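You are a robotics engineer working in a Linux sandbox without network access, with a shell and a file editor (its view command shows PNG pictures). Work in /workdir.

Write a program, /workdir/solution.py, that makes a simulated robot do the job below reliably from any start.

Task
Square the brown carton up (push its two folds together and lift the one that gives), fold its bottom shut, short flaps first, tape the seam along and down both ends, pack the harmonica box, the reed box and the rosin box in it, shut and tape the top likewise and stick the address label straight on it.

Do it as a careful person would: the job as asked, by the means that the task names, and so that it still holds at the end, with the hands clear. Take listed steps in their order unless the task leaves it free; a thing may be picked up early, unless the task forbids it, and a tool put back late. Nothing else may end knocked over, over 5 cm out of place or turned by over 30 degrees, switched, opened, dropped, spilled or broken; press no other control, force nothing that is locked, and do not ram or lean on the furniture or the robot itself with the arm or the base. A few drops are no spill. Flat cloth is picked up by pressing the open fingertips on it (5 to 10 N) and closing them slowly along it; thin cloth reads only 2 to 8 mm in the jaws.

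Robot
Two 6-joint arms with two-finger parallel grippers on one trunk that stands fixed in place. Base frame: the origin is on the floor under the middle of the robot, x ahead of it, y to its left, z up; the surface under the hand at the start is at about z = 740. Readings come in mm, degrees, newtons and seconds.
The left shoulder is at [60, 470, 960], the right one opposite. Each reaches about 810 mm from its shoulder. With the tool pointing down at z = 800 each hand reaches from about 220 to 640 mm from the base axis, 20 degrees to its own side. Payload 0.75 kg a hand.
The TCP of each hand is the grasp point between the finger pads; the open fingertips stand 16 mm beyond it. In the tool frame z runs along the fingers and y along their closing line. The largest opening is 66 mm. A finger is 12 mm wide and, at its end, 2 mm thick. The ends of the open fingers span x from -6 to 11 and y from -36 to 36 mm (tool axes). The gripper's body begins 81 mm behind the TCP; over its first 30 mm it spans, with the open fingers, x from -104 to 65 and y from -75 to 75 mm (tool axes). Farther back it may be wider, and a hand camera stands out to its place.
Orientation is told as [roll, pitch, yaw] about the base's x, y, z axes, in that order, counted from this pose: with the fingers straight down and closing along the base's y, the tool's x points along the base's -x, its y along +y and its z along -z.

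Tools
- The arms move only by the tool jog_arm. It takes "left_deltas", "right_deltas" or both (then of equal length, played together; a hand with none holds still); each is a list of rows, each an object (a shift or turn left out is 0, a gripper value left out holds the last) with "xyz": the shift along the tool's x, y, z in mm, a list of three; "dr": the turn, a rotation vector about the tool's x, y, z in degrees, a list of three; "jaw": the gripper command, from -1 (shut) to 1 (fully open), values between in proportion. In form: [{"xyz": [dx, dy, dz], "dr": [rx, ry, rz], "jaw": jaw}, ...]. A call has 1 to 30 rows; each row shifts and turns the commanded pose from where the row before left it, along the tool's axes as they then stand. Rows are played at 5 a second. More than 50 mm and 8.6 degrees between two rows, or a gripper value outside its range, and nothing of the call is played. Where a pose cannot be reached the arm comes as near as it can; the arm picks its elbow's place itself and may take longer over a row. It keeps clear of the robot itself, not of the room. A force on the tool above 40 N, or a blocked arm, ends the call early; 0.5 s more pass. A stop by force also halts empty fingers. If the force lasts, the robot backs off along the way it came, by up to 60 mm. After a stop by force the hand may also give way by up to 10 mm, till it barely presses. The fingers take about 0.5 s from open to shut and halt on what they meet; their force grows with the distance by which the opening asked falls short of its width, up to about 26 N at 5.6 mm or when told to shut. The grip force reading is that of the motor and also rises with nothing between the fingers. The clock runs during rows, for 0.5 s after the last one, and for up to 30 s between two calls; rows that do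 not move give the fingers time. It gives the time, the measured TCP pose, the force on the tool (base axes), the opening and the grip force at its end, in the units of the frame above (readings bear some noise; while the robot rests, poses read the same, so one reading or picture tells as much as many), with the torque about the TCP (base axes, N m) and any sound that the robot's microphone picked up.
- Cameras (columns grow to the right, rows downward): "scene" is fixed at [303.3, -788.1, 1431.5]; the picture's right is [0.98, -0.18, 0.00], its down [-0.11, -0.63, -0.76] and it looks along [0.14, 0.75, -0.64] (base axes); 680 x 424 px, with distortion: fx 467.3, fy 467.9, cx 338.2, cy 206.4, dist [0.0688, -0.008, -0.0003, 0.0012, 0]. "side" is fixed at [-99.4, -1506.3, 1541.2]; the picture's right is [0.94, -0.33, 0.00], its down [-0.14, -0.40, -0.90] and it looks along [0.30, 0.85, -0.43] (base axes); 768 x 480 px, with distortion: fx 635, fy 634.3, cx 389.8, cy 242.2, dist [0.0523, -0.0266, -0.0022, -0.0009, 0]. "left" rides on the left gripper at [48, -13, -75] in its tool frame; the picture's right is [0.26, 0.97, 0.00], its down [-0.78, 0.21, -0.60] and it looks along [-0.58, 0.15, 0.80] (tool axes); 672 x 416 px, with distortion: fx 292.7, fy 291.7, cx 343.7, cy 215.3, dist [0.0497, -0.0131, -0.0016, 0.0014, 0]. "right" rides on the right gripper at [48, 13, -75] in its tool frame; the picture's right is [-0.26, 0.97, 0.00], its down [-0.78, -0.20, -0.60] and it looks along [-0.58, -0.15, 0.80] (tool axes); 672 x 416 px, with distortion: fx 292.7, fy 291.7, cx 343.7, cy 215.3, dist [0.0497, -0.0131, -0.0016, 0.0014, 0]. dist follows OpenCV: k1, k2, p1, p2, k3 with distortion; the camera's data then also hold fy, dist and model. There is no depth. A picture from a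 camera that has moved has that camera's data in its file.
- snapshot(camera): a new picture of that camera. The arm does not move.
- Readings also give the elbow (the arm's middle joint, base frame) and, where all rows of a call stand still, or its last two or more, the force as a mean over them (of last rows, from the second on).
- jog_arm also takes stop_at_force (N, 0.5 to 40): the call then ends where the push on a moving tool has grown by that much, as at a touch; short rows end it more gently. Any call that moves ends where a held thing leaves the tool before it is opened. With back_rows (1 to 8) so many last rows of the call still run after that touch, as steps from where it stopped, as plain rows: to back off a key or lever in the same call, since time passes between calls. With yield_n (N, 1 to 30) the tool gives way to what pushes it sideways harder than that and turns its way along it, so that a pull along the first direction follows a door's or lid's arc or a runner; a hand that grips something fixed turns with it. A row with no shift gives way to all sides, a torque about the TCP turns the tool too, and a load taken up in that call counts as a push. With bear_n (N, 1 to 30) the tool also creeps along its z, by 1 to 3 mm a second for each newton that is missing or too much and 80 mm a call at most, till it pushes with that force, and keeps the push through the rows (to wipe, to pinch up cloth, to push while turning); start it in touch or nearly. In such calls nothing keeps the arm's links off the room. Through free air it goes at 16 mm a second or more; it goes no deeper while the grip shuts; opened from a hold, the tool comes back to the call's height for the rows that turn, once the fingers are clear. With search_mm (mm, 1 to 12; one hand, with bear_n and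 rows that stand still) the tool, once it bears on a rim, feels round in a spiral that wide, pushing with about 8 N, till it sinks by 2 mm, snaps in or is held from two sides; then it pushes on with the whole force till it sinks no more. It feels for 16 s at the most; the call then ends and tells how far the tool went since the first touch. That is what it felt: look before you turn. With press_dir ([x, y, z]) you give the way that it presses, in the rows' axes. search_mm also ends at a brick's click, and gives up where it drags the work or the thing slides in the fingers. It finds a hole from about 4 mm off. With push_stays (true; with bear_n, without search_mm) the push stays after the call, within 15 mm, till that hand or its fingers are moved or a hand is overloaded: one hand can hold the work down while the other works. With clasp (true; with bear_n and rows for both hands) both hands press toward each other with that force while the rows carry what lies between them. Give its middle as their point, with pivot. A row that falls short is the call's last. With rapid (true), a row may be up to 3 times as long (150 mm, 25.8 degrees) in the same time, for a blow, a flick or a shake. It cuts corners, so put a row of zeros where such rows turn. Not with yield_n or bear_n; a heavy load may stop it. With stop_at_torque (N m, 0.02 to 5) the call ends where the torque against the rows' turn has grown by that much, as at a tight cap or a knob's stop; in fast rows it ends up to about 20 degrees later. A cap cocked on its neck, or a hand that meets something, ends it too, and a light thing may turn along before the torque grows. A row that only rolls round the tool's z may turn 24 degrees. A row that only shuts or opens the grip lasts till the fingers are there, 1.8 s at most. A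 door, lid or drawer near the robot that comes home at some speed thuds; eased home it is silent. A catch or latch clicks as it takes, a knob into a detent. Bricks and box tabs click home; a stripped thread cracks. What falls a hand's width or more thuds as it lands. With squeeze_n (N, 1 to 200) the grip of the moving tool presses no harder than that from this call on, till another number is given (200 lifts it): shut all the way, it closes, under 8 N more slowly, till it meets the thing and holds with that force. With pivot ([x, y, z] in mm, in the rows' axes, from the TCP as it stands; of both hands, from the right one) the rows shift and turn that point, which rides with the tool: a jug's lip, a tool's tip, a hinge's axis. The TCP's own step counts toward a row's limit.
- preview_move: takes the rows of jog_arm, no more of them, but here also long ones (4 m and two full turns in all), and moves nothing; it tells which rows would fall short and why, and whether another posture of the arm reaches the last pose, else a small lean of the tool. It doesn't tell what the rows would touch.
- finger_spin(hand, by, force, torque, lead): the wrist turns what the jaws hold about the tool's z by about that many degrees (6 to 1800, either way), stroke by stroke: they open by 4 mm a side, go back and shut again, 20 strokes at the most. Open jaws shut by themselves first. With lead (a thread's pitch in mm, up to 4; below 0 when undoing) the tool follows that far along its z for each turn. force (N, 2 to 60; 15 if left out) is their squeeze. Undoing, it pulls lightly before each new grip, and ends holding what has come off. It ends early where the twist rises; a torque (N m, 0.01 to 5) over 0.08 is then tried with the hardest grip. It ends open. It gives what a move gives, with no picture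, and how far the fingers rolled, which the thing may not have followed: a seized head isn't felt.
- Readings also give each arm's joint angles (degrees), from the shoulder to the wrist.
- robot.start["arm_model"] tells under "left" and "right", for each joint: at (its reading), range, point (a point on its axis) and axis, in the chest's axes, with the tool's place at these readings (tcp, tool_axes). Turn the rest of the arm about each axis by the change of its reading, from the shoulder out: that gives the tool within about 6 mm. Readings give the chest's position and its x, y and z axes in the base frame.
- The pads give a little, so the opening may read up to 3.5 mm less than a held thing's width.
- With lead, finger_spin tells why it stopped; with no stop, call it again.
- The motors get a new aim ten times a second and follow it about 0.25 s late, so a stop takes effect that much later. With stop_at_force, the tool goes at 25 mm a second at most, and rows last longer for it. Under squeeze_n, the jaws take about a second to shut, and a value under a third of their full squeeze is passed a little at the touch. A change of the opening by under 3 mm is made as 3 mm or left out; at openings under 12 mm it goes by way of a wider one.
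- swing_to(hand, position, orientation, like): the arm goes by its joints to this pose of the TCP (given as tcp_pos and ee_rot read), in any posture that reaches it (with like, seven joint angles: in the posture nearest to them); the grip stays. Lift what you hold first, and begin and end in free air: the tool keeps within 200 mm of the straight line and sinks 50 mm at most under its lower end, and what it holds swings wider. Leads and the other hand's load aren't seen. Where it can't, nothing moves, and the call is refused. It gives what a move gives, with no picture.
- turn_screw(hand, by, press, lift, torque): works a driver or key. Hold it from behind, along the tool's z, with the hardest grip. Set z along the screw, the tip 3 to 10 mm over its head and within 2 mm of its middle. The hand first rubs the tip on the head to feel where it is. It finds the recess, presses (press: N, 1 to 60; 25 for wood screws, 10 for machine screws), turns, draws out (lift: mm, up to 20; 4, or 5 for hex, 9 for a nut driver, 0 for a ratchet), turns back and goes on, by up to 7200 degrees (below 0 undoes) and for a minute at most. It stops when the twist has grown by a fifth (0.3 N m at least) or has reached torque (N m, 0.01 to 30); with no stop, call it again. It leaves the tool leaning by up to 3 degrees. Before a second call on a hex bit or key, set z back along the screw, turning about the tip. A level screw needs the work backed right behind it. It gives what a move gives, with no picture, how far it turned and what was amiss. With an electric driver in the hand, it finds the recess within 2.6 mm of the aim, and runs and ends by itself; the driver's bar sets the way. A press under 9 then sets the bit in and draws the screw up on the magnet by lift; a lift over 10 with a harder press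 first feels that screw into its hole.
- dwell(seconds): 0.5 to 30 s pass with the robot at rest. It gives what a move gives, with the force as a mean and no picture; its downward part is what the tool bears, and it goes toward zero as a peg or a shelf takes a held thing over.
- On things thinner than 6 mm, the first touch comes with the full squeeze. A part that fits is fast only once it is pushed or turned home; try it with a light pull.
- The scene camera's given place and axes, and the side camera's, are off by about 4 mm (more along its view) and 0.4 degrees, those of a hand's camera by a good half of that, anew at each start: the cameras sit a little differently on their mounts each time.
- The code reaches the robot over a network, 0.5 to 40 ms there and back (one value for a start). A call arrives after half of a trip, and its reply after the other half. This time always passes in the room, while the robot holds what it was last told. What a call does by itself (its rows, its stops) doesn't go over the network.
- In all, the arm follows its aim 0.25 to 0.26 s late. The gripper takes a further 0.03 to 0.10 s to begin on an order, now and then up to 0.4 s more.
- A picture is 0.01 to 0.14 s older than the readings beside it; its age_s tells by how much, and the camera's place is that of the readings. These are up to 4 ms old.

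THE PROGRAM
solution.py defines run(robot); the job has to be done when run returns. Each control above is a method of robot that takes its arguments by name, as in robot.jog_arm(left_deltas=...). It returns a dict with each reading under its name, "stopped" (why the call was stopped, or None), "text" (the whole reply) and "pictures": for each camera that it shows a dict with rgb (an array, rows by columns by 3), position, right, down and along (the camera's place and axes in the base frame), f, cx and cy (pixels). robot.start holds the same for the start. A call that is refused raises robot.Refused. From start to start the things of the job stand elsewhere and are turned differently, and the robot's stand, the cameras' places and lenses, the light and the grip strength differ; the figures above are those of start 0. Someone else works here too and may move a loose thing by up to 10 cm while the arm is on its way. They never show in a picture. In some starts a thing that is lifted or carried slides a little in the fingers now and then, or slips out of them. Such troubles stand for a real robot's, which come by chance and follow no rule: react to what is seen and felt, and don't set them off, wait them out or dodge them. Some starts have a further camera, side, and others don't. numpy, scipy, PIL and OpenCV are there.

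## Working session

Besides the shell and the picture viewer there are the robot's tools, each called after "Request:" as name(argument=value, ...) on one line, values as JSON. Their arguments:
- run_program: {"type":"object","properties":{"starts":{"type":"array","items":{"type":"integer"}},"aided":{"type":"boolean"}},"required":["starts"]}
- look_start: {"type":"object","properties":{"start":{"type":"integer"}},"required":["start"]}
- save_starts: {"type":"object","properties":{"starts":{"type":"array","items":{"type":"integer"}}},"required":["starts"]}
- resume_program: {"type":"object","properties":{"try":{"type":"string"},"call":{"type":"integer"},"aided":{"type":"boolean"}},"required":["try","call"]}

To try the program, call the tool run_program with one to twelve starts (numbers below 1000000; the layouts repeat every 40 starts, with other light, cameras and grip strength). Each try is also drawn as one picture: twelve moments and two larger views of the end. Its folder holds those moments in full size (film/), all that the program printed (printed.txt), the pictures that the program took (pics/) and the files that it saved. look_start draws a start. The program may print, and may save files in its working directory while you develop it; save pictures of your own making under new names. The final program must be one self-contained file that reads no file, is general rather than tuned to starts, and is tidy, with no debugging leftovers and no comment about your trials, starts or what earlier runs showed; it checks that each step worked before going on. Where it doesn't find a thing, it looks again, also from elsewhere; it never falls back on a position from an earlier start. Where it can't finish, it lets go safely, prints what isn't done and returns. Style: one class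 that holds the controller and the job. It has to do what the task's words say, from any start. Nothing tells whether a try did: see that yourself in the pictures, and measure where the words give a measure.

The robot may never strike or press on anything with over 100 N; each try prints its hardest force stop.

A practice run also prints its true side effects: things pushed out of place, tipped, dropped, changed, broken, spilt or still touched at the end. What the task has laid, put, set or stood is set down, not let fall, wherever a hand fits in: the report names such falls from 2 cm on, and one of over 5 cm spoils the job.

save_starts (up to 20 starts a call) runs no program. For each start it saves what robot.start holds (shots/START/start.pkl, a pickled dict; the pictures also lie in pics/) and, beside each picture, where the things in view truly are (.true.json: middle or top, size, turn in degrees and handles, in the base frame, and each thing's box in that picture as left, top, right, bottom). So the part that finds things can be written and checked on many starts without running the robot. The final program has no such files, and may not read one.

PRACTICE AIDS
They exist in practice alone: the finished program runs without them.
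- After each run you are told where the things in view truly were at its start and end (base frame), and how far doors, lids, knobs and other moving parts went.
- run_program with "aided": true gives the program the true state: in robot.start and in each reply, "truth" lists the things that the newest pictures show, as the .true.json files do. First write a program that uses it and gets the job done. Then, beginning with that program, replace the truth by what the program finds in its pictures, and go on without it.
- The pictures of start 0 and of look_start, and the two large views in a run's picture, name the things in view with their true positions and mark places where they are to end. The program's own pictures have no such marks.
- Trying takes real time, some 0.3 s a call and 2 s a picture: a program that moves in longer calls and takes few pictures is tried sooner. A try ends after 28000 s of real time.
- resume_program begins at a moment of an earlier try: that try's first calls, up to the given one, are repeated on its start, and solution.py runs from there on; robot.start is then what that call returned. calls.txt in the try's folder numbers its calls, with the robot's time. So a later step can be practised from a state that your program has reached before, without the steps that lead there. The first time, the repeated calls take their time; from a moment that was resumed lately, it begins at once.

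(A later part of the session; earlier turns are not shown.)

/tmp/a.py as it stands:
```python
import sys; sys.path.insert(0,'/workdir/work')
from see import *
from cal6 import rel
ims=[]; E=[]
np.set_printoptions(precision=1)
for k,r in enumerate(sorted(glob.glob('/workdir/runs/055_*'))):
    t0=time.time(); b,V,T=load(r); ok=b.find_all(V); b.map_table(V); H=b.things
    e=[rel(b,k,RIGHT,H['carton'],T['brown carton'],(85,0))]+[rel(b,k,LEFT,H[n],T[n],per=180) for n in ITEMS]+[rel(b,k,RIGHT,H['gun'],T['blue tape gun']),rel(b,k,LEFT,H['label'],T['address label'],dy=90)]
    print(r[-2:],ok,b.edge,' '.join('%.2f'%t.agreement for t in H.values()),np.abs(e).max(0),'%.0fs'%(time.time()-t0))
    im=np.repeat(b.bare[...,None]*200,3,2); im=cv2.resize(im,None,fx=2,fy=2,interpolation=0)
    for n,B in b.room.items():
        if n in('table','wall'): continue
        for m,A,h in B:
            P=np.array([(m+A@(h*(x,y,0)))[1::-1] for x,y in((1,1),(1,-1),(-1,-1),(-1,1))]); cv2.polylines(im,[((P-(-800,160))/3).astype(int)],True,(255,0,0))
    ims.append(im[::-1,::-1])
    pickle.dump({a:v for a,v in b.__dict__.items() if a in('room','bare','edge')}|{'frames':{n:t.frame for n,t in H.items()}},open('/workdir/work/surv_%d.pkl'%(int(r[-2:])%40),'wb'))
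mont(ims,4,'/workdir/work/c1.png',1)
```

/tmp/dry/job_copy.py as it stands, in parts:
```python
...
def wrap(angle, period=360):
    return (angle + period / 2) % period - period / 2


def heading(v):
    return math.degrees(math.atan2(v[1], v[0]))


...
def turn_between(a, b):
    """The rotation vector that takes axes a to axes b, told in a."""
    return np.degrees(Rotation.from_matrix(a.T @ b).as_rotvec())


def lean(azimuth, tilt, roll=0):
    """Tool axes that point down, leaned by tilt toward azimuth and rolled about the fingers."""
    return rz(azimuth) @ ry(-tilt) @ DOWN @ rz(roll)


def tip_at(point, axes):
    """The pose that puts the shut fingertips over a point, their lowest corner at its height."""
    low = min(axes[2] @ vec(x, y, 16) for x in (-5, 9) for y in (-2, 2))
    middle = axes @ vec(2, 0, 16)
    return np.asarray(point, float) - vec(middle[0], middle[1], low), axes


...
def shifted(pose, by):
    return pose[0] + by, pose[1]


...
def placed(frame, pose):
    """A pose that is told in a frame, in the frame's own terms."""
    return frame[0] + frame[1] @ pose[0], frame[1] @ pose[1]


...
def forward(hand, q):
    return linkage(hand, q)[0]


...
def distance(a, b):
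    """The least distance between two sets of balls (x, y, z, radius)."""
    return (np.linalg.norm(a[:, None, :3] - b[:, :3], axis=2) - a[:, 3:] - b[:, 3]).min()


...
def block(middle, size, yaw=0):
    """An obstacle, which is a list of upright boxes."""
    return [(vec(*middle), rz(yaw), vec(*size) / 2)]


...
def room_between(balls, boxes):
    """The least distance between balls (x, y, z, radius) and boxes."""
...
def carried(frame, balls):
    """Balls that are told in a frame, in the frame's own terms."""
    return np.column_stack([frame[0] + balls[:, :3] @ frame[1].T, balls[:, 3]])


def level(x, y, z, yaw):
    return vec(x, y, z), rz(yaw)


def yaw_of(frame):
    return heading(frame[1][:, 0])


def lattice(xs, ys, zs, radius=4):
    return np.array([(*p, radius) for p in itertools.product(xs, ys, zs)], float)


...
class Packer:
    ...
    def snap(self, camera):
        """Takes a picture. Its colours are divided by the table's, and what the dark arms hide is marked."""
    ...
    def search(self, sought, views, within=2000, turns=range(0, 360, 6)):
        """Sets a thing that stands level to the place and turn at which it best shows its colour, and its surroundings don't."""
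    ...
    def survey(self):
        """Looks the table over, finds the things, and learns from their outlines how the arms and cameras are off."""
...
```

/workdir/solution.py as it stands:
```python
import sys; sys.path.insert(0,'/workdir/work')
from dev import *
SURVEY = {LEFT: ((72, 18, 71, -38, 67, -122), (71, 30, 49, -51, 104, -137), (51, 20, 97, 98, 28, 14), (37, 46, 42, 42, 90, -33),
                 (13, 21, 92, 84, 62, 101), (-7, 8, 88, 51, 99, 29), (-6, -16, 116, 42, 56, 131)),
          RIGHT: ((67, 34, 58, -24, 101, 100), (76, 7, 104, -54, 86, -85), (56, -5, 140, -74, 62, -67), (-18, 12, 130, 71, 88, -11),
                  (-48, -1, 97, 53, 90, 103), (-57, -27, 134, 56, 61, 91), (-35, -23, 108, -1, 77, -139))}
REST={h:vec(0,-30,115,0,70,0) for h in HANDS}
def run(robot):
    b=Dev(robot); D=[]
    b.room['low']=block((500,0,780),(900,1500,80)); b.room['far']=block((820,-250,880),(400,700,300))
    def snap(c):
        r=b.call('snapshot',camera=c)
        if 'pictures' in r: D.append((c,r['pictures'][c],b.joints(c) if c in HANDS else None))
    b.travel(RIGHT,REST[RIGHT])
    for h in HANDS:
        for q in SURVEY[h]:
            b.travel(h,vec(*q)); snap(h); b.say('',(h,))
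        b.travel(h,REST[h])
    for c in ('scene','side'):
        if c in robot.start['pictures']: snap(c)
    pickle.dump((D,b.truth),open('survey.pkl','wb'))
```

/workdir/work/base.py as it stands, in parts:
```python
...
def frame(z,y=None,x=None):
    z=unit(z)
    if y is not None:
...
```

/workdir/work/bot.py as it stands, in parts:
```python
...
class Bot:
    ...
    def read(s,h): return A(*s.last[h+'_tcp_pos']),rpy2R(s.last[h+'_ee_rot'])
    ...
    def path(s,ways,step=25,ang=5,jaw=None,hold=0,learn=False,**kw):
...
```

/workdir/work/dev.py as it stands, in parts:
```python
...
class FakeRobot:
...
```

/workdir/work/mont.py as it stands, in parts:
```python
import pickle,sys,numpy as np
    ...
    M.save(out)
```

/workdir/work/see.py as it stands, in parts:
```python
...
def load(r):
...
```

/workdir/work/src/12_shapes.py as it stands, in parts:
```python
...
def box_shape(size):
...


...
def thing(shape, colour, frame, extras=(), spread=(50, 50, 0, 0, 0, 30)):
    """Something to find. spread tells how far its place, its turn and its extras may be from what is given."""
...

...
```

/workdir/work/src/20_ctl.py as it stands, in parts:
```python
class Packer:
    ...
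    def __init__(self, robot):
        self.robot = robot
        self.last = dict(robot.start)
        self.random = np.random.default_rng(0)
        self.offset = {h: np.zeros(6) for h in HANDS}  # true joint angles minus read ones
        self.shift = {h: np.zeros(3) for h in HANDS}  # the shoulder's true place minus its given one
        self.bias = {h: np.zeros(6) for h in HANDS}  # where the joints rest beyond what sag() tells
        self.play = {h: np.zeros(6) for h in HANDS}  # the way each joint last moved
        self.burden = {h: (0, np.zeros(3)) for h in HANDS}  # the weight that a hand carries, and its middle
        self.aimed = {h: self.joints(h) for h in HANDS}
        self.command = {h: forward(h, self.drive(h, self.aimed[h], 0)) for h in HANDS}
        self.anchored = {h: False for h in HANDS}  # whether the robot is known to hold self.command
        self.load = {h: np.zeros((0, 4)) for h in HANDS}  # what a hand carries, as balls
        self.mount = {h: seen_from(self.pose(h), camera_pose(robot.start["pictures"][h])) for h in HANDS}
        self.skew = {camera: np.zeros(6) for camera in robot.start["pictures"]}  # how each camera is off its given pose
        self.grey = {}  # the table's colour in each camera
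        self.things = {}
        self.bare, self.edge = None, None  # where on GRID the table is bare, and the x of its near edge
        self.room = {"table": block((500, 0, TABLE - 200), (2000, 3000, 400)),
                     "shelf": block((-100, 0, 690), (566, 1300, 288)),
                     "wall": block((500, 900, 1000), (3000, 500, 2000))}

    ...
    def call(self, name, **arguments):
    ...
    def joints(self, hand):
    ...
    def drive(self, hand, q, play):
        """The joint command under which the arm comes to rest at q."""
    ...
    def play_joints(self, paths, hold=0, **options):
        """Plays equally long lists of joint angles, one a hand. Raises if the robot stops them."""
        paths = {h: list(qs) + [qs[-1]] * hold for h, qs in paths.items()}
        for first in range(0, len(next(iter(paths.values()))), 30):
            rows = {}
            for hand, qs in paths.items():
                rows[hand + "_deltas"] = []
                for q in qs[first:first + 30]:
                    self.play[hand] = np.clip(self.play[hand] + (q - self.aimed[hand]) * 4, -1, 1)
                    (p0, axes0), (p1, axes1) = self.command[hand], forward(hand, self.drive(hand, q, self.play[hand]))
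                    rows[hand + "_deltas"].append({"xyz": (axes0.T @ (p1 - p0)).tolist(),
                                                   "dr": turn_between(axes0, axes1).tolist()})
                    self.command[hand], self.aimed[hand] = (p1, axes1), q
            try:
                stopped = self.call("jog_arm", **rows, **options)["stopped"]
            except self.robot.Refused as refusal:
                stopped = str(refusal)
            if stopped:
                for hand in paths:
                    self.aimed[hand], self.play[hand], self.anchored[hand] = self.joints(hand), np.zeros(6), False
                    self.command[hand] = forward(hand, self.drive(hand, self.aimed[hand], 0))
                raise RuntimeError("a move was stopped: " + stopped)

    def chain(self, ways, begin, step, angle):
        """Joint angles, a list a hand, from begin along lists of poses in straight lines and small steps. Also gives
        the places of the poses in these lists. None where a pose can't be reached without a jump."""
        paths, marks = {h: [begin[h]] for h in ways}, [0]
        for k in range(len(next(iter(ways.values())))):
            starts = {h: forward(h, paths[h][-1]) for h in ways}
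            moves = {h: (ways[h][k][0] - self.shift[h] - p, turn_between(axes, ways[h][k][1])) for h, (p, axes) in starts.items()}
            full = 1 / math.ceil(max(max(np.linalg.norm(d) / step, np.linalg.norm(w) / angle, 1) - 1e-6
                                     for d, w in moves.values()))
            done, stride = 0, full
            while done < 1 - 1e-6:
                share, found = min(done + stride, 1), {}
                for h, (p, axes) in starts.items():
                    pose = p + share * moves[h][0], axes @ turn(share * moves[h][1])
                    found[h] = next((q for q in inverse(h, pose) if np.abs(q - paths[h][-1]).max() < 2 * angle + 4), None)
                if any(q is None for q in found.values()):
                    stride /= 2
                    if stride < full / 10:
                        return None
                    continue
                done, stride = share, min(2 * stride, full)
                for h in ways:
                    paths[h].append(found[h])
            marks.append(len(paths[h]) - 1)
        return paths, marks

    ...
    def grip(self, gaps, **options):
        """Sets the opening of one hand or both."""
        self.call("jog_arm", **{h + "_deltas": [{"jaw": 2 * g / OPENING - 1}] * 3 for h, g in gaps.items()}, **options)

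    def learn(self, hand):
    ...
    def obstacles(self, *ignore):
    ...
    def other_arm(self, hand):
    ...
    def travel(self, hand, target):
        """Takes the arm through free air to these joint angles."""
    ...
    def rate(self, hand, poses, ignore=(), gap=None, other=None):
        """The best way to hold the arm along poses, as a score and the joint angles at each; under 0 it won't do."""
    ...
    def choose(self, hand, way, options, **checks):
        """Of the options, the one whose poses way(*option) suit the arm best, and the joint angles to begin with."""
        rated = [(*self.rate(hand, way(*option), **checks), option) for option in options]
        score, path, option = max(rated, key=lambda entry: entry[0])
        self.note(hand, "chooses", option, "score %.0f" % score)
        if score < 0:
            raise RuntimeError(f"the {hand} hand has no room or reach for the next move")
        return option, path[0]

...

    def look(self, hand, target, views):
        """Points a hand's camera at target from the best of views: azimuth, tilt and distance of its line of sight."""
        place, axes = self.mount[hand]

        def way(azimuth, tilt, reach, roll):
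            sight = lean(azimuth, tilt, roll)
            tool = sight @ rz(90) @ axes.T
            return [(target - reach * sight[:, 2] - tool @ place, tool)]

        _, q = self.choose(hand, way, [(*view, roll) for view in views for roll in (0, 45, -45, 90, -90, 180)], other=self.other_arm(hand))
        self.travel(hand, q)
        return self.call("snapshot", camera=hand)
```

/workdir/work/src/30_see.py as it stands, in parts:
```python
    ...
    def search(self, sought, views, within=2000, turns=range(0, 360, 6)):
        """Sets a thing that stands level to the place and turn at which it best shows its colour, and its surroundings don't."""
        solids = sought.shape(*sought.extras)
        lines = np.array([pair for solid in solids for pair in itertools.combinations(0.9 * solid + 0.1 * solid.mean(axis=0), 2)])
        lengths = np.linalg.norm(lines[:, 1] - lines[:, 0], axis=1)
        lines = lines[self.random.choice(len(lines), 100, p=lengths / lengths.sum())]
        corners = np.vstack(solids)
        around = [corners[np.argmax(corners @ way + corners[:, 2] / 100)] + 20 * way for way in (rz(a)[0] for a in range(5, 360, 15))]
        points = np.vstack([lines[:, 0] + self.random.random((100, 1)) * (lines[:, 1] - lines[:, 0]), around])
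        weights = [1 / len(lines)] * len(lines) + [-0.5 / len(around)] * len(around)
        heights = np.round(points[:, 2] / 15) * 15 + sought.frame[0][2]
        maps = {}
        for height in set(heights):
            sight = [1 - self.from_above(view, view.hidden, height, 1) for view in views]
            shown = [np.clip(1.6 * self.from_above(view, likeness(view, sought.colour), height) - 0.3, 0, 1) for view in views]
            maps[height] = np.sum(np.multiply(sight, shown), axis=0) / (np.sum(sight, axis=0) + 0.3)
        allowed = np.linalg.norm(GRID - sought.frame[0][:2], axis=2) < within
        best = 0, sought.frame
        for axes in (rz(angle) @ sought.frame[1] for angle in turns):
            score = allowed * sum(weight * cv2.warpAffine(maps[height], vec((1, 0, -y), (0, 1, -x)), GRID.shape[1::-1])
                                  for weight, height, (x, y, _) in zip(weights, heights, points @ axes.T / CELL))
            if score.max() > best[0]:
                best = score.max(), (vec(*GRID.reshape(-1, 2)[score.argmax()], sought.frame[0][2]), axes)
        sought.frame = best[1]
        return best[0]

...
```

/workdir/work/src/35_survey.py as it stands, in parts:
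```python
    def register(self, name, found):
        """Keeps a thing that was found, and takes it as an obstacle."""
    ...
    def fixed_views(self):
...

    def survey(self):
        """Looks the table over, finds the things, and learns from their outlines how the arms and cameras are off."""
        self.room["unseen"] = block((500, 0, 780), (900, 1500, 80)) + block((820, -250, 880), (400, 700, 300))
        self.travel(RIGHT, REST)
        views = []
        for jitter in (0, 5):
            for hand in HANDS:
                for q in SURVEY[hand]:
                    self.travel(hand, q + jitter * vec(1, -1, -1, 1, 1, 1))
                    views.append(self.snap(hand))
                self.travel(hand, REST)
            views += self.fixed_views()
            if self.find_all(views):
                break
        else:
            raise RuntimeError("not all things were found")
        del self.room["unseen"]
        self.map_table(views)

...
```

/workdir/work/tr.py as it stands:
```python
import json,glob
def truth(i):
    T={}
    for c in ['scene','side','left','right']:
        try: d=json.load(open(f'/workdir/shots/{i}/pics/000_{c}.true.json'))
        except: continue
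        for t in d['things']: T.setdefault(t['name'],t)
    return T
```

View /workdir/work/c1.png

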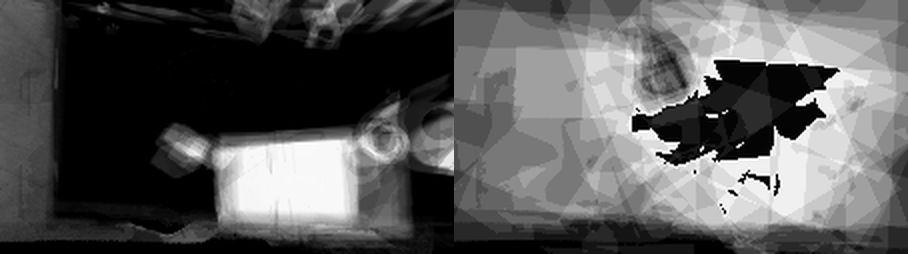

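```bash
cd /workdir/work; python3 - <<'E'
p='src/30_see.py'; s=open(p).read()
i=s.index('        around = ['); j=s.index('        points = np.vstack([lines')
s=s[:i]+'''        ring = np.array([corners[np.argmax(corners @ (way + UP / 100))] + 20 * way for way in (rz(a)[0] for a in range(5, 366, 15))])
        along = np.cumsum([0, *np.linalg.norm(np.diff(ring, axis=0), axis=1)])
        around = np.column_stack([np.interp(np.linspace(0, along[-1], 40), along, values) for values in ring.T])
'''+s[j:]
open(p,'w').write(s)
E
OMP_NUM_THREADS=1 python3 /tmp/a.py 2>&1 | sed 's/np.float64//g' | cut -c1-200; cat /tmp/dry/dr.py
```

```text
40 True 211.0 0.85 0.97 0.92 0.90 0.77 0.88 [3.5 0.7 1.1 0.8] 11s
42 True 211.0 0.81 0.93 0.96 0.87 0.72 0.95 [4.9 1.3 1.  0.7] 11s
46 True 217.0 0.90 0.90 0.96 0.91 0.63 0.80 [1.6 1.7 1.1 0.4] 11s
48 True 295.0 0.88 0.92 0.97 0.73 0.78 0.85 [1.5 0.7 0.1 1. ] 11s
50 True 211.0 0.79 0.78 0.87 0.96 0.75 0.92 [2.1 1.2 0.3 0.8] 11s
54 True 211.0 0.77 0.86 0.79 0.83 0.77 0.82 [5.6 1.1 0.9 0.8] 12s
59 True 253.0 0.85 0.93 0.89 0.95 0.84 0.87 [1.7 1.4 0.6 0.8] 12s
60 True 217.0 0.87 0.97 0.95 0.82 0.78 0.92 [3.8 1.5 0.5 0.7] 12s
61 True 211.0 0.83 0.87 0.77 0.80 0.77 0.89 [3.2 1.5 2.  1. ] 11s
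65 True 223.0 0.84 0.94 0.85 0.90 0.77 0.87 [1.8 2.9 1.2 1. ] 12s
76 True 205.0 0.85 0.89 0.97 0.96 0.71 0.85 [2.6 0.8 0.7 0.5] 12s
79 True 223.0 0.83 0.84 0.96 0.73 0.75 0.94 [3.5 1.6 0.6 0.7] 12s
import sys; sys.path.insert(0,'/workdir/work')
import dev
dev.Dev=dev.Dry
src=open('/workdir/solution.py').read(); g={}; exec(src,g); g['run'](dev.FakeRobot())
```

```bash
cd /workdir
ls runs/055_start40 runs/055_start40/pics | head -40; cat runs/055_start40/pics/$(ls runs/055_start40/pics | grep json | sed -n 6p) | head -c 600; head -c 600 runs/055_start40/calls.txt; df -h . | tail -1; du -sh runs; python3 - <<'E'
import pickle
D,T=pickle.load(open('/workdir/runs/055_start40/survey.pkl','rb'))
for k in ('brown carton','inside','left wall','back wall','left top flap'): print(T[k])
E
```

```text
runs/055_start40:
__pycache__
calls.txt
film
film.png
job_copy.py
log.txt
pics
printed.txt
solution.py
survey.pkl

runs/055_start40/pics:
000_left.json
000_left.png
000_right.json
000_right.png
000_scene.json
000_scene.png
000_side.json
000_side.png
007_left.json
007_left.png
009_left.json
009_left.png
014_left.json
014_left.png
017_left.json
017_left.png
021_left.json
021_left.png
024_left.json
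024_left.png
026_left.json
026_left.png
031_right.json
031_right.png
035_right.json
035_right.png
037_right.json
{"position": [341.3, 39.4, 1200.5], "right": [0.1319, -0.9196, -0.3702], "down": [-0.9859, -0.083, -0.1449], "along": [0.1025, 0.3841, -0.9176], "f": 292.7, "cx": 343.7, "cy": 215.3, "fy": 291.7, "dist": [0.0497, -0.0131, -0.0016, 0.0014, 0], "model": "radial", "age_s": 0.051}1 2.6 s jog_arm
2 3.3 s swing_to
3 9.9 s jog_arm
4 11.0 s jog_arm
5 11.8 s swing_to
6 11.8 s snapshot
7 14.3 s jog_arm
8 14.4 s snapshot
9 20.9 s jog_arm
10 26.5 s jog_arm
11 26.5 s snapshot
12 32.4 s jog_arm
13 32.4 s snapshot
14 39.0 s jog_arm
15 40.5 s jog_arm
16 40.5 s snapshot
17 45.7 s jog_arm
18 45.7 s snapshot
19 50.3 s jog_arm
20 50.3 s snapshot
21 56.1 s jog_arm
22 62.5 s jog_arm
23 62.6 s snapshot
24 69.2 s jog_arm
25 70.4 s jog_arm
26 70.4 s snapshot
27 73.8 s jog_arm
28 73.8 s snapshot
29 80.4 s jog_arm
30 84.3 s jog_arm
31 84.3 s snapshot
32 90.3 s jog_arm
33 90.3 s snapshot
34 9/dev/vda        252G  2.8G   79G   4% /
1.1G	runs
{'name': 'brown carton', 'centre': [359.0, -225.0, 742.0], 'size': [240.0, 101.0, 4.0], 'yaw': -4.0, 'tilt': 0, 'foot_top_z': [740.0, 743.0]}
{'name': 'brown carton inside', 'top': [356.0, -270.0, 828.0], 'size': [228.0, 158.0], 'yaw': -4.0}
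{'name': 'brown carton left wall', 'centre': [324.0, -223.0, 749.0], 'moves': 'turns', 'axis': [-0.06, -1.0, 0.0], 'pivot': [409.0, -228.0, 750.0], 'now': 2.0, 'shut_open': [90.0, 0.0]}
{'name': 'brown carton back wall', 'centre': [529.0, -235.0, 752.0], 'moves': 'turns', 'axis': [-0.06, -1.0, 0.0], 'pivot': [648.0, -243.0, 750.0], 'now': 178.0, 'shut_open': [90.0, 0.0]}
{'name': 'brown carton left top flap', 'centre': [330.0, -133.0, 749.0], 'handles': [[332.0, -98.0, 749.0]], 'moves': 'turns', 'axis': [-1.0, 0.06, -0.03], 'pivot': [327.0, -176.0, 749.0], 'now': 0.0, 'shut_open': [90.0, 0.0]}
```

```bash
cd /workdir; cat runs/049_start1/solution.py; cat runs/053_start1/solution.py; grep -v "^     carton" runs/049_start1/log.txt | sed -n 1,75p | cut -c1-170
```

```text
import sys; sys.path.insert(0,'/workdir/work')
from dev import *
GUNF=(vec(414,-586,769),rz(10))
def tt(b,top):
    top=b.true_top(top[0],heading(top[1][:,0])); log('TOP',top[0],round(heading(top[1][:,0]))); return top
def room(b,top,h): b.room['carton']=block((*top[0][:2],(740+top[0][2]+h)/2),(247,177,top[0][2]+h-740),heading(top[1][:,0]))
def park(b): b.travel(RIGHT,inverse(RIGHT,(vec(380,-520,1020),lean(0,20,0)))[0])
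def run(robot):
    b=Dev(robot,'048/s1')
    b.room['gun']=blocks(GUNF,*GUN_BOXES); b.square_up((390,-45),0,45)
    c=b.truth.get('brown carton',{'centre':(397,-272),'yaw':-89})
    b.room['carton']=block((397,-266,828),(276,260,178))
    b.travel(RIGHT,inverse(RIGHT,(vec(400,-600,1050),lean(0,10)))[0])
    b.stand_up(vec(c['centre'][0],c['centre'][1]+6),c['yaw'],vec(384,-148),-50)
    b.save('s3')
    top=tt(b,(vec(378,-144,927),rz(-50))); room(b,top,86)
    b.fold_short(top); park(b)
    for side in (1,-1):
        top=tt(b,top); b.fold_long(top,side)
    b.save('s5')
    top=tt(b,top); room(b,top,70)
    b.hold_shut(top)
    top=tt(b,top); room(b,top,3)
    b.take_gun(GUNF)
    b.show('gun'); b.true_gun()
    b.save('s6')
    b.tape(top)
    b.return_gun(GUNF); log(b.truth.get('blue tape gun'))
    b.save('s9')
    top=tt(b,top); room(b,top,3)
    new=(vec(335,-45,842.5),rz(-80))
    b.turn_over(top,new)
    b.save('s11')
    top=tt(b,new); room(b,top,86); park(b)
    b.F['rosin box']=(vec(513,178,754),rz(156))
    b.pack(top,b.F)
    b.save('s12')
import sys; sys.path.insert(0,'/workdir/work')
from dev import *
def run(robot):
    b=Dev(robot,'049/s9'); b.room['shelf']=block((-100, 0, 690), (566, 1300, 288))
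    top=(vec(380,-137,927),rz(-49)); b.room['leaflet']=block((820,-260,890),(240,440,300))
    b.swivel(top,0,-85,0)
    top=tt(b,(top[0],rz(-85))); room(b,top,3)
    new=(vec(335,-45,842.5),rz(-85))
    b.turn_over(top,new[0][:2])
    b.save('s11')
    top=tt(b,new); room(b,top,86); park(b)
    b.F['rosin box']=(vec(513,178,754),rz(156))
    b.pack(top,b.F)
    b.show('packed',('scene','side','left')); log([(k,t['centre'],t['yaw'],t['tilt']) for k,t in b.truth.items() if k in ITEMS])
    top=tt(b,top); room(b,top,86)
    b.save('s12')
    b.fold_short(top); park(b)
    for side in (1,-1):
        top=tt(b,top); b.fold_long(top,side)
    b.save('s13')
    top=tt(b,top); room(b,top,70)
    b.shove(top,(400,-145))
    top=tt(b,(vec(400,-145,842.5),top[1])); room(b,top,70)
    b.swivel(top,0,-50,0)
    top=tt(b,(top[0],rz(-50))); room(b,top,70)
    b.save('s14')
    b.hold_shut(top)
    top=tt(b,top); room(b,top,3)
    b.take_gun(GUNF)
    b.save('s15')
    b.tape(top)
    b.return_gun(GUNF); log(b.truth.get('blue tape gun'))
    b.save('s16')
   left chooses (90,) score 12
   right chooses () score 4
in #46 t=76 L p[390 -33 753] e[2.6 1.4 2.8] F[-5  8  4] g0.0 R p[ 387 -465  758] e[ 1.1 -0.9  0.4] F[ 3 -3 -2] g0.0
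free #52 t=90 L p[392 -32 753] e[9.  5.3 2.7] F[-2  6  5] g0.0 R p[ 388 -479  891] e[ 0.7 -0.   1.8] F[ 0  1 -4] g0.0
   right chooses (90,) score 29
70 #60 t=113 L p[392 -33 753] e[9.  4.6 2.6] F[-1  5  5] g0.0 R p[ 394 -311  913] e[ 3.4 -5.3  3.5] F[ 0 -4 -1] g65.9
shift #63 t=115 L p[398 -68 751] e[11.2  8.7 -1.5] F[-2  6  2] g0.0 R p[ 391 -353  910] e[ 0.7 -2.9  0.9] F[ 5 -2  1] g65.9
87 #66 t=116 L p[397 -70 751] e[ 9.7  6.9 -1.9] F[-2  6  4] g0.0 R p[ 395 -317  920] e[ 3.3 -3.4  6.2] F[-5 -5  8] g65.9
87 #69 t=118 L p[397 -70 751] e[ 9.6  6.9 -1.9] F[-1  5  4] g0.0 R p[ 396 -302  921] e[ 3.6 -1.2  7.2] F[-6 -4 10] g65.9
87 #72 t=118 L p[397 -70 751] e[ 9.6  6.9 -1.9] F[-1  7  4] g0.0 R p[ 396 -302  921] e[3.6 1.2 7.1] F[-3 -2  6] g65.9
87 #75 t=119 L p[397 -70 751] e[ 9.7  6.8 -1.9] F[-2  6  3] g0.0 R p[ 396 -304  921] e[4.2 1.4 7. ] F[2 1 7] g65.9
SAVED s1 call 75
100 #78 t=122 L p[387  14 815] e[-0.4  1.1 -3.9] F[ 5 -6 -5] g0.0 R p[ 396 -270  918] e[4.4 0.8 6. ] F[-3 -3  6] g65.9
110 #82 t=126 L p[387 142 936] e[-0.   0.8 -3.2] F[ 5 -4 -2] g0.0 R p[ 396 -245  910] e[3.9 0.2 5.5] F[-4 -4  3] g65.9
over #85 t=129 L p[387 143 936] e[-0.3  1.1 -3.2] F[ 5 -2 -2] g0.0 R p[ 392 -254  871] e[ 0.2  6.2 12.7] F[-4  1 24] g65.7
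dwelt #89 t=190 L p[387 145 938] e[-0.5  3.  -0.6] F[ 2  0 -1] g0.0 R p[ 395 -254  871] e[ 3.2  5.5 12.4] F[-3  0 19] g65.9
free #92 t=196 L p[387 145 939] e[-0.4  3.1 -0.4] F[ 0  0 -1] g0.0 R p[ 393 -389  960] e[0.9 0.7 1.2] F[-1  1 -3] g65.7
SAVED s2 call 92
   left chooses (-70, 40, 0) score 17
at #99 t=211 L p[ 270 -192  926] e[1.6 0.3 0.6] F[-2 11  3] g47.7 R p[ 399 -600 1055] e[-1.2  0.1  5.3] F[ 1  0 -3] g65.7
tip #103 t=216 L p[ 294 -147 1000] e[ 1.6 -0.5 -7. ] F[  2 -10  -3] g2.5 R p[ 399 -600 1056] e[-1.1  0.3  6. ] F[ 2  1 -1] g65.7
tip #106 t=218 L p[ 317 -102 1049] e[ 2.  -1.  -7.5] F[ 0 -2 -4] g2.3 R p[ 399 -600 1056] e[-1.1  0.2  6.2] F[ 1  0 -1] g65.7
tip #109 t=220 L p[ 325  -78 1065] e[ 0.1  0.2 -2.4] F[-5  9 -4] g2.3 R p[ 399 -600 1057] e[-1.1  0.1  6.5] F[2 0 0] g65.7
tip #112 t=223 L p[ 385  -73 1041] e[ 0.4 -0.2 -2.1] F[-6  9 -4] g2.3 R p[ 399 -600 1056] e[-1.  -0.   6.4] F[ 1  0 -1] g65.7
tip #115 t=225 L p[ 414  -33 1000] e[ 0.6 -1.1 -2.4] F[ 7 -9  1] g2.3 R p[ 399 -600 1057] e[-1.  -0.1  6.6] F[ 2  1 -1] g65.7
free #119 t=229 L p[ 397   -5 1038] e[ 0.6 -0.7 -2.6] F[ 6 -8  1] g40.3 R p[ 399 -600 1057] e[-1.1 -0.2  6.9] F[ 2  0 -1] g65.7
SAVED s3 call 119
TOP [ 372. -146.  927.] -52
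   both choose (0,) (180,) score 9
dwelt #134 t=284 L p[322 -85 888] e[ 2.5 -1.8  4. ] F[ 2 -2  0] g0.0 R p[ 421 -210  886] e[-3.   3.1  1.4] F[0 2 0] g0.0
free #137 t=288 L p[ 306  -62 1023] e[-0.3 -0.1 -4.3] F[ 3 -9  0] g0.0 R p[ 441 -233 1021] e[ 0.9 -0.7 -3.3] F[-4 -2 -2] g0.0
TOP [ 371. -144.  927.] -52
   left chooses (85, 0) score 28
at #145 t=308 L p[372  -3 992] e[-0.3  1.4  1.2] F[-3  6  2] g35.9 R p[ 379 -520 1021] e[-1.  -0.4  1.3] F[3 0 1] g0.0
pinched #148 t=309 L p[372  -3 992] e[-0.1  0.9  1. ] F[-4  4  2] g2.5 R p[ 379 -520 1021] e[-1.1 -0.4  1.2] F[2 0 1] g0.0
0 #150 t=310 L p[373  -3 992] e[ 2.7 -1.9 24.4] F[ 0  0 14] g2.5 R p[ 379 -520 1021] e[-1.2 -0.5  1.2] F[2 0 0] g0.0
10 #152 t=312 L p[364 -10 991] e[ 3.  -2.2 25.9] F[ 0  3 12] g2.5 R p[ 379 -520 1021] e[-1.2 -0.5  1.2] F[2 0 1] g0.0
20 #154 t=313 L p[355 -17 988] e[ 3.  -2.8 27.4] F[-1  5 13] g2.5 R p[ 379 -521 1021] e[-1.3 -0.6  1.2] F[2 1 0] g0.0
30 #156 t=314 L p[347 -23 983] e[ 1.7 -2.7 22.4] F[-1  4 12] g2.5 R p[ 379 -521 1021] e[-1.3 -0.6  1.2] F[3 1 0] g0.0
40 #158 t=315 L p[339 -29 977] e[ 0.9 -2.  17.6] F[0 3 8] g2.5 R p[ 379 -521 1021] e[-1.3 -0.6  1.2] F[3 1 0] g0.0
50 #160 t=316 L p[333 -34 969] e[ 0.6 -1.7 14. ] F[0 4 8] g2.5 R p[ 379 -521 1021] e[-1.4 -0.7  1.2] F[3 0 0] g0.0
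60 #162 t=317 L p[328 -38 960] e[ 0.  -1.6 11.8] F[-1  4  6] g2.5 R p[ 379 -521 1021] e[-1.4 -0.7  1.2] F[2 1 0] g0.0
70 #164 t=318 L p[324 -42 950] e[-0.2 -2.1  9.8] F[-2  6  5] g2.5 R p[ 379 -521 1021] e[-1.4 -0.7  1.2] F[3 0 1] g0.0
80 #166 t=319 L p[321 -44 939] e[-0.5 -1.9  8.2] F[-2  5  5] g2.5 R p[ 379 -521 1021] e[-1.4 -0.7  1.2] F[2 0 0] g0.0
free #171 t=325 L p[305  15 973] e[-0.3  1.3 -3. ] F[ 3 -6 -4] g36.3 R p[ 378 -521 1021] e[-1.5 -0.6  1.4] F[1 1 0] g0.0
TOP [ 372. -143.  927.] -51
   left chooses (85, 0) score 29
at #176 t=333 L p[ 234 -111  993] e[-1.2  1.6  1.9] F[-2  7  1] g36.3 R p[ 378 -521 1021] e[-1.6 -0.8  1.4] F[ 1 -1  0] g0.0
pinched #179 t=334 L p[ 234 -112  993] e[-1.5  0.8  2. ] F[-1  5  2] g2.3 R p[ 378 -521 1022] e[-1.6 -0.8  1.5] F[1 0 0] g0.0
0 #181 t=336 L p[ 235 -111  993] e[ 0.3 -2.3 26.7] F[-2  1 13] g2.3 R p[ 378 -521 1022] e[-1.6 -0.8  1.5] F[0 1 0] g0.0
10 #183 t=337 L p[ 243 -105  992] e[-0.6 -3.1 28.4] F[ 0 -6 11] g2.3 R p[ 378 -521 1022] e[-1.6 -0.9  1.5] F[2 0 0] g0.0
20 #185 t=338 L p[252 -98 989] e[-0.1 -3.7 30.2] F[-1 -3 11] g2.3 R p[ 378 -521 1022] e[-1.6 -0.9  1.5] F[1 1 0] g0.0
30 #187 t=339 L p[260 -91 985] e[ 0.5 -2.3 25. ] F[-1 -4  8] g2.3 R p[ 378 -521 1022] e[-1.7 -0.9  1.5] F[2 0 0] g0.0
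40 #189 t=340 L p[267 -84 979] e[ 0.6 -0.5 20.2] F[ 0 -2  6] g2.3 R p[ 378 -521 1022] e[-1.7 -0.9  1.5] F[0 1 0] g0.0
50 #191 t=342 L p[274 -81 970] e[ 1.  -1.3 15.5] F[-1  0  8] g2.3 R p[ 378 -521 1022] e[-1.7 -0.9  1.5] F[ 0 -1  1] g0.0
60 #193 t=343 L p[279 -77 960] e[ 1.3 -1.2 12.7] F[ 0 -2  7] g2.3 R p[ 378 -521 1022] e[-1.7 -1.   1.6] F[2 0 0] g0.0
70 #195 t=344 L p[283 -74 950] e[ 1.5 -0.8 10.3] F[ 0 -1  7] g2.3 R p[ 378 -521 1022] e[-1.7 -1.   1.6] F[1 1 0] g0.0
80 #197 t=345 L p[286 -72 939] e[ 1.8 -0.8  8.3] F[-1  0  6] g2.3 R p[ 378 -521 1022] e[-1.7 -1.   1.6] F[ 1  0 -1] g0.0
free #202 t=351 L p[232 -44 973] e[-1.1 -0.2 -3.1] F[ 1 -6 -4] g36.3 R p[ 378 -521 1022] e[-1.7 -1.   1.6] F[1 0 0] g0.0
SAVED s5 call 202
TOP [ 372. -145.  927.] -51
   both choose (35, 0) (25, 0) score 25
near #211 t=374 L p[ 332  -72 1044] e[1.6 0.7 1.8] F[-4  8 -3] g65.9 R p[ 394 -216  949] e[2.2 3.7 6.7] F[2 2 8] g0.0
both #215 t=380 L p[320 -82 945] e[  4.9 -11.6  40.5] F[ 2 -3 20] g65.7 R p[ 393 -217  946] e[1.2 2.7 3.9] F[1 2 5] g0.0
held #218 t=381 L p[320 -82 945] e[  4.5 -11.9  40.5] F[ 1 -1 20] g65.7 R p[ 391 -219 1001] e[-1.2  1.5 -1.4] F[ 0  0 -3] g0.0
TOP [ 380. -137.  927.] -49
   right chooses () score 12
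at gun #227 t=397 L p[320 -82 945] e[  4.5 -11.9  40.5] F[ 1 -1 20] g65.7 R p[ 379 -608  765] e[-2.1 -0.3 -2.2] F[-2 -1 -4] g50.0
lifted #231 t=403 L p[320 -82 945] e[  4.4 -11.8  40.5] F[ 1  0 20] g65.7 R p[ 378 -610  917] e[-1.7 -1.2  0.8] F[ 2  1 -8] g21.8
gun #233 t=403 L p[320 -82 945] e[  4.4 -11.8  40.5] F[ 1  0 20] g65.7 R p[ 378 -610  917] e[-1.7 -1.2  0.8] F[ 2  1 -8] g21.8
   on_gun [-38.  -16.4  -4.9] [-0.6 -0.7  0.4] roller moved in tool [ 3.1 -1.9 -2.7]
SAVED s6 call 233
   right chooses () score 12
on #240 t=418 L p[319 -82 945] e[  4.1 -11.8  40.1] F[ 0  0 21] g65.7 R p[ 489 -256 1051] e[  9.  -15.7   0.4] F[ 9 -3 -4] g22.1
     roller [133.7  -1.3 -56.4] []
```

```bash
cd /workdir/work; cp -r src src_v1; python3 - <<'E'
p='src/20_ctl.py'; s=open(p).read()
i=s.index('            try:\n                stopped = self.call("jog_arm", **rows'); j=s.index('    def chain(')
s=s[:i]+'''            self.jog(rows, **options)

    def jog(self, rows, **options):
        """Plays rows, a list a hand. Raises if the robot stops them."""
        try:
            stopped = self.call("jog_arm", **{hand + "_deltas": rows[hand] for hand in rows}, **options)["stopped"]
        except self.robot.Refused as refusal:
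            stopped = str(refusal)
        if stopped:
            for hand in rows:
                self.aimed[hand], self.play[hand], self.anchored[hand] = self.joints(hand), np.zeros(6), False
                self.command[hand] = forward(hand, self.drive(hand, self.aimed[hand], 0))
            raise RuntimeError("a move was stopped: " + stopped)

'''+s[j:]
s=s.replace('''            rows = {}
            for hand, qs in paths.items():
                rows[hand + "_deltas"] = []
''','''            rows = {hand: [] for hand in paths}
            for hand, qs in paths.items():
''').replace('''                    rows[hand + "_deltas"].append({"xyz": (axes0.T @ (p1 - p0)).tolist(),
                                                   "dr": turn_between(axes0, axes1).tolist()})''','''                    rows[hand].append({"xyz": (axes0.T @ (p1 - p0)).tolist(), "dr": turn_between(axes0, axes1).tolist()})''')
s=s.replace('''"""Plays equally long lists of joint angles, one a hand. Raises if the robot stops them."""''','''"""Plays equally long lists of joint angles, one a hand."""''')
s=s.replace('''        self.call("jog_arm", **{h + "_deltas": [{"jaw": 2 * g / OPENING - 1}] * 3 for h, g in gaps.items()}, **options)
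''','''        self.jog({hand: [{"jaw": 2 * gap / OPENING - 1}] * 3 for hand, gap in gaps.items()}, **options)
''')
i=s.index('    def look(')
s=s[:i].rstrip('\n')+'\n'
s=s.replace('''        self.bare, self.edge''','''        self.places = {}  # where the carton is to stand, and where the gun belongs
        self.on_gun = None  # the right hand's pose in the frame of the gun that it holds
        self.bare, self.edge''')
s=s.replace('''        rated = [(*self.rate(hand, way(*option), **checks), option) for option in options]
''','''        rated = [(*self.rate(hand, way(*option), **checks), option) for option in options]
''')
open(p,'w').write(s)

p='src/35_survey.py'; s=open(p).read()
s=s.replace('''    def survey(self):''','''    def look(self, hand, target, sights):
        """Takes a picture of target with a hand's camera, from the best of sights: azimuth, tilt and distance."""
        place, axes = self.mount[hand]

        def way(azimuth, tilt, reach, roll):
            sight = lean(azimuth, tilt, roll)
            tool = sight @ rz(90) @ rx(-10) @ axes.T
            return [(target - reach * sight[:, 2] - tool @ place, tool)]

        options = [(*sight, roll) for sight in sights for roll in (0, 45, -45, 90, -90)]
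        self.travel(hand, self.choose(hand, way, options, other=self.other_arm(hand))[1])
        return self.snap(hand)

    def looks(self, target, hands, aside=0):
        """Pictures of target from the hands, with open fingers, and from the fixed cameras."""
        if any(self.gap(hand) < 60 for hand in hands):
            self.grip({hand: OPENING for hand in hands})
        views = []
        for hand in hands:
            azimuth = heading(target - SHOULDER[hand]) + aside
            views.append(self.look(hand, target, [(azimuth + by, tilt, 400) for by in (0, -20, 20) for tilt in (35, 50)]))
        return views + self.fixed_views()

    def identify(self, guesses, views):
        """The guess that fits the pictures best, once it is fitted; None if none fits, even after a search."""
        for within in (0, 150, 2000):
            tries = [thing(each.shape, each.colour, each.frame, each.extras) for each in guesses]
            for each in tries:
                if within:
                    self.search(each, views, within, sorted(range(-88, 90, 4), key=abs))
                self.fit([each], views)
            best = max(tries, key=lambda each: each.agreement)
            if best.agreement > 0.5:
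                return best
        return None

    def locate(self, name, *guesses, hands=HANDS):
        """Looks at a thing, if need be from several sides. It is expected as one of guesses, or else as it last was."""
        guesses = guesses or [self.things[name]]
        self.register(name, guesses[0])
        views = []
        for aside in (0, 35, -35):
            views += self.looks(guesses[0].frame[0], hands, aside)
            found = self.identify(guesses, views)
            if found:
                self.register(name, found)
                return found
        raise RuntimeError(f"the {name} isn't found")

    def confirm(self, name, *hands):
        """Checks from where the hands are that a thing has stayed in its place. Raises if it hasn't."""
        known = self.things[name]
        found = self.identify([known], [self.snap(hand) for hand in hands] + self.fixed_views())
        if found and (np.linalg.norm(found.frame[0] - known.frame[0]) > 12 or abs(turn_between(found.frame[1], known.frame[1])[2]) > 8):
            self.register(name, found)
            raise RuntimeError(f"the {name} has moved")
        return (found or known).frame

    def survey(self):''')
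open(p,'w').write(s)
E
cat > src/40_plan.py <<'E'

    # ---- Making room

    def spot(self, wish, reach):
        """The carton's place near wish that is on the table, clear of the feeder and within reach of the left shoulder."""
        rim = np.vstack([lattice(np.linspace(-LENGTH, LENGTH, 9), (-BREADTH, BREADTH), (20, 75), 0),
                         lattice((-LENGTH, LENGTH), np.linspace(-BREADTH, BREADTH, 7), (20, 75), 0)])

        def merit(by):
            balls = carried(shifted(wish, by), rim)
            rooms = (balls[:, 0].min() - self.edge + 4, room_between(balls, self.room["label"] + self.room["clutter"]) - 20,
                     reach - np.linalg.norm((wish[0] + by - SHOULDER[LEFT])[:2]))
            return -np.sum(np.minimum(rooms, 0) ** 2) - 0.5 * np.linalg.norm(by)

        return shifted(wish, max((vec(x, y, 0) for x in range(-48, 90, 4) for y in range(-40, 60, 4)), key=merit))

    def squaring_room(self, flat, *ignore):
        """How well the flat carton can be squared where flat puts it; under 0 it can't."""
        ignore = ("carton", *ignore)
        fold = placed(flat, level(-205, 0, 0, 90))
        sweep = np.vstack([carried(fold, lattice(np.linspace(-137, 137, 7), np.linspace(-330, 20, 9), (75,), 0)), carried(flat, FLAT_RIM)])
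        room = min(room_between(sweep, self.obstacles("table", *ignore)), carried(flat, lattice((-215, 215), (-30,), (0,)))[:, 0].min() - self.edge)
        for hand, way, options in ((RIGHT, poking, [()]), (LEFT, stopping, [(90,), (-90,)]), (RIGHT, forking, [(90,), (-90,)])):
            if room >= 0:
                room = min(room, max(self.rate(hand, [placed(fold, pose) for pose in way(*option)], (*ignore, "table"),
                                               gap=OPENING * (way is forking), avoid=ignore[1:])[0] for option in options))
        return room

    def squaring_place(self, *ignore):
        """The place for the flat carton, near to where it is, at which it can be squared, or None."""
        flat = self.things["carton"].frame
        if abs(wrap(yaw_of(flat) + 90)) < 14 and flat[0][0] < 460 and self.squaring_room(flat, *ignore) > 1:
            return flat
        places = sorted(itertools.product(range(340, 461, 15), range(-310, -110, 15), range(-114, -65, 8)),
                        key=lambda p: math.hypot(p[0] - 390, p[1] + 250, 3 * (p[2] + 90)))
        return next((place for x, y, yaw in places for place in [level(x, y, TABLE, yaw)] if self.squaring_room(place, *ignore) > 7), None)
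E
cat > src/11_moves.py <<'E'


# ---- The hands' poses for squaring, told from the flat carton's left fold: x along it, y away from the carton

SHIFT = 45  # how far the opening carton is slid to the right, away from the left hand


def stop(roll, push=0.35, slid=0, back=0, up=0):
    """The left fingertips on the table against the left fold."""
    return tip_at((-14 * push, 2 - 10 * push - slid + back, up - 4), lean(-85, 33 + slid / 3.5, roll))


def poke(angle, push, back=0, up=0):
    """The right fingertips' corner against the right fold, which is raised by angle."""
    tool = lean(np.interp(angle, (10, 45), (65, 80)), np.interp(angle, (10, 50), (40, 45)))
    return tip_at((-6 * push, -240 - 171 * cos(angle) + 26 * push * cos(angle / 2) - back,
                   171 * sin(angle) - 26 * push * sin(angle / 2) + up - 0.5), tool)


def fork(roll, angle, slid=0, push=0.35, back=0, up=0):
    """The open right fingers astride the raised fold."""
    tool = lean(90, 18, roll)
    lower = vec(0, -240 - slid - 170 * cos(angle) - 3 * sin(angle) + 20 * cos(max(angle, 72)) / sin(max(angle, 72)),
                170 * sin(angle) - 14)
    upright = np.interp(angle, (70, 82), (0, 1))
    press = (1 - upright) * 26 * push * vec(-0.2, cos(angle / 2), -0.35 * sin(angle / 2)) + upright * vec(0, 1, -7)
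    return lower + press + vec(0, 33 * cos(18) - back, 33 * sin(18) + up) - tool @ vec(2, 0, 16), tool


def stopping(roll):
    return [stop(roll, 0, 0, 12, 40), stop(roll, 0, 0, 12, 4), stop(roll, 0, SHIFT, 0, 4)]


def poking():
    return [poke(0, 0, 12, 70), poke(0, 0, 10), poke(30, 0), poke(65, 0)]


def forking(roll):
    return [fork(roll, 14, 0, 0, 30, 70), fork(roll, 14, 0, 0, 25, 8), fork(roll, 45), fork(roll, 70),
            fork(roll, 70, SHIFT), fork(roll, 100, SHIFT), fork(roll, 138, SHIFT)]


FLAT_RIM = np.vstack([lattice(np.linspace(-205, 205, 15), (-137, 137), (8,), 0), lattice((-205, 205), np.linspace(-137, 137, 11), (8,), 0)])
E
sed -i 's/, avoid=ignore\[1:\])/)/' src/40_plan.py
cat > lay3.py <<'E'
import sys; sys.path.insert(0,'/workdir/work')
from see import *
L=pickle.load(open('/workdir/work/layouts.pkl','rb'))
def setup(i,cls=Dry):
    b=cls(FakeRobot(i)); b.quiet=True; l=L[i]; f='/workdir/work/surv_%d.pkl'%i
    if os.path.exists(f):
        d=pickle.load(open(f,'rb')); l={**l,**d['frames']}; b.edge=d['edge']; b.room['clutter']=d['room']['clutter']; left=L[i]['left']
    else:
        b.edge=min(l['edge'],295)-3; b.room['clutter']=block((b.edge+440+200,-280,880),(400,480,280))
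    b.bare=((GRID[...,0]>b.edge)&(GRID[...,1]<max(l['left'],385))).astype(np.uint8)
    b.register('carton',thing(flat_shape,'brown',level(*l['carton'][0][:2],TABLE,yaw_of(l['carton']))))
    b.register('gun',thing(gun_shape,'blue',l['gun'])); b.register('label',thing(label_shape,'white',l['label']))
    for n in ITEMS: b.register(n,thing(box_shape(ITEMS[n]),ITEM_COLOURS[n],l[n]))
    return b
f=lambda p:'(%d,%d,%d)'%(*p[0][:2],yaw_of(p)) if p else 'NONE'
if __name__=='__main__':
  for i in range(40):
    t0=time.time(); b=setup(i)
    for n in ITEMS: del b.room[n]
    S=b.squaring_place()
    print(i,'edge',b.edge,f(b.things['carton'].frame),'S','same' if S is b.things['carton'].frame else f(S),'P',f(b.spot(level(384,-148,TABLE,-50),700)),'Q',f(b.spot(level(335,-45,TABLE,-85),600)),'gun',f(b.things['gun'].frame),'%.0fs'%(time.time()-t0))
E
OMP_NUM_THREADS=1 python3 lay3.py
```

```text
0 edge 211.0 (440,-227,-3) S (370,-265,-90) P (384,-148,-50) Q (335,-45,-85) gun (415,-584,22) 0s
1 edge 202.0 (390,-250,-90) S (385,-235,-90) P (384,-148,-50) Q (335,-45,-85) gun (415,-593,20) 0s
2 edge 211.0 (366,-197,-63) S (370,-250,-90) P (384,-148,-50) Q (335,-45,-85) gun (509,-533,21) 0s
3 edge 214.0 (415,-280,-75) S (385,-250,-90) P (384,-148,-50) Q (335,-45,-85) gun (467,-625,11) 0s
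4 edge 232.0 (476,-301,-82) S (385,-250,-90) P (384,-148,-50) Q (335,-45,-85) gun (444,-635,29) 0s
5 edge 214.0 (395,-282,-107) S (370,-280,-90) P (384,-148,-50) Q (335,-45,-85) gun (430,-693,21) 0s
6 edge 217.0 (383,-216,-94) S (340,-175,-90) P (384,-148,-50) Q (323,-65,-85) gun (361,-533,10) 1s
7 edge 256.0 (381,-325,-96) S (385,-250,-90) P (400,-140,-50) Q (351,-45,-85) gun (560,-650,17) 0s
8 edge 295.0 (505,-261,-103) S (385,-250,-90) P (440,-116,-50) Q (391,-29,-85) gun (640,-632,6) 0s
9 edge 244.0 (351,-227,-84) S same P (388,-148,-50) Q (339,-45,-85) gun (450,-541,19) 0s
10 edge 211.0 (423,-264,-91) S NONE P (380,-148,-50) Q (303,-53,-85) gun (391,-541,10) 1s
11 edge 220.0 (383,-282,-68) S (385,-250,-90) P (384,-148,-50) Q (335,-45,-85) gun (543,-596,11) 0s
12 edge 280.0 (490,-250,-90) S (385,-250,-90) P (424,-128,-50) Q (375,-41,-85) gun (507,-586,11) 0s
13 edge 244.0 (468,-304,-77) S (385,-250,-90) P (388,-148,-50) Q (339,-45,-85) gun (477,-609,28) 0s
14 edge 211.0 (301,-304,-86) S (355,-250,-90) P (384,-148,-50) Q (335,-45,-85) gun (383,-597,9) 0s
15 edge 244.0 (440,-300,-90) S (385,-265,-90) P (388,-148,-50) Q (339,-45,-85) gun (459,-637,10) 0s
16 edge 286.0 (441,-317,-91) S (385,-250,-90) P (428,-124,-50) Q (383,-33,-85) gun (552,-611,7) 0s
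17 edge 238.0 (439,-328,-92) S (385,-265,-90) P (384,-148,-50) Q (335,-45,-85) gun (436,-654,4) 0s
18 edge 214.0 (390,-300,-90) S (385,-280,-90) P (384,-148,-50) Q (335,-45,-85) gun (412,-640,8) 0s
19 edge 253.0 (430,-233,-59) S (385,-220,-98) P (396,-144,-50) Q (347,-45,-85) gun (446,-538,7) 0s
20 edge 217.0 (421,-230,-72) S (370,-250,-82) P (384,-148,-50) Q (307,-77,-85) gun (498,-549,30) 1s
21 edge 211.0 (349,-295,-76) S NONE P (384,-148,-50) Q (335,-45,-85) gun (413,-591,8) 1s
22 edge 220.0 (420,-225,-85) S NONE P (384,-148,-50) Q (315,-73,-85) gun (331,-608,30) 2s
23 edge 214.0 (394,-244,-97) S same P (384,-148,-50) Q (335,-45,-85) gun (520,-557,-10) 0s
24 edge 238.0 (344,-189,-89) S same P (384,-148,-50) Q (335,-45,-85) gun (498,-534,8) 0s
25 edge 223.0 (376,-266,-92) S (370,-280,-90) P (384,-148,-50) Q (311,-69,-85) gun (414,-615,9) 1s
26 edge 244.0 (404,-291,-94) S (385,-235,-90) P (388,-148,-50) Q (339,-65,-85) gun (531,-574,-6) 0s
27 edge 214.0 (390,-250,-90) S same P (384,-148,-50) Q (335,-45,-85) gun (420,-583,11) 0s
28 edge 226.0 (340,-250,-90) S (340,-235,-90) P (384,-148,-50) Q (315,-49,-85) gun (364,-585,10) 1s
29 edge 220.0 (338,-265,-85) S (385,-250,-90) P (384,-148,-50) Q (335,-45,-85) gun (477,-586,34) 0s
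30 edge 244.0 (440,-313,-89) S NONE P (388,-148,-50) Q (339,-45,-85) gun (396,-603,-11) 1s
31 edge 220.0 (338,-275,-95) S (385,-250,-90) P (384,-148,-50) Q (327,-45,-85) gun (447,-597,-1) 0s
32 edge 244.0 (450,-324,-108) S (385,-250,-90) P (388,-148,-50) Q (339,-45,-85) gun (483,-643,16) 0s
33 edge 244.0 (440,-200,-90) S (370,-235,-98) P (388,-148,-50) Q (339,-45,-85) gun (464,-534,11) 0s
34 edge 214.0 (386,-225,-63) S NONE P (384,-148,-50) Q (323,-57,-85) gun (331,-584,12) 2s
35 edge 202.0 (390,-300,-90) S (385,-280,-90) P (384,-148,-50) Q (335,-45,-85) gun (406,-636,7) 0s
36 edge 205.0 (429,-189,-107) S (385,-205,-90) P (384,-148,-50) Q (335,-45,-85) gun (423,-557,-9) 1s
37 edge 208.0 (408,-272,-92) S (385,-265,-90) P (384,-148,-50) Q (335,-45,-85) gun (409,-615,17) 0s
38 edge 244.0 (440,-300,-90) S (385,-265,-90) P (388,-148,-50) Q (339,-45,-85) gun (464,-638,9) 0s
39 edge 223.0 (372,-225,-171) S (340,-280,-90) P (384,-148,-50) Q (315,-65,-85) gun (363,-632,10) 1s
```

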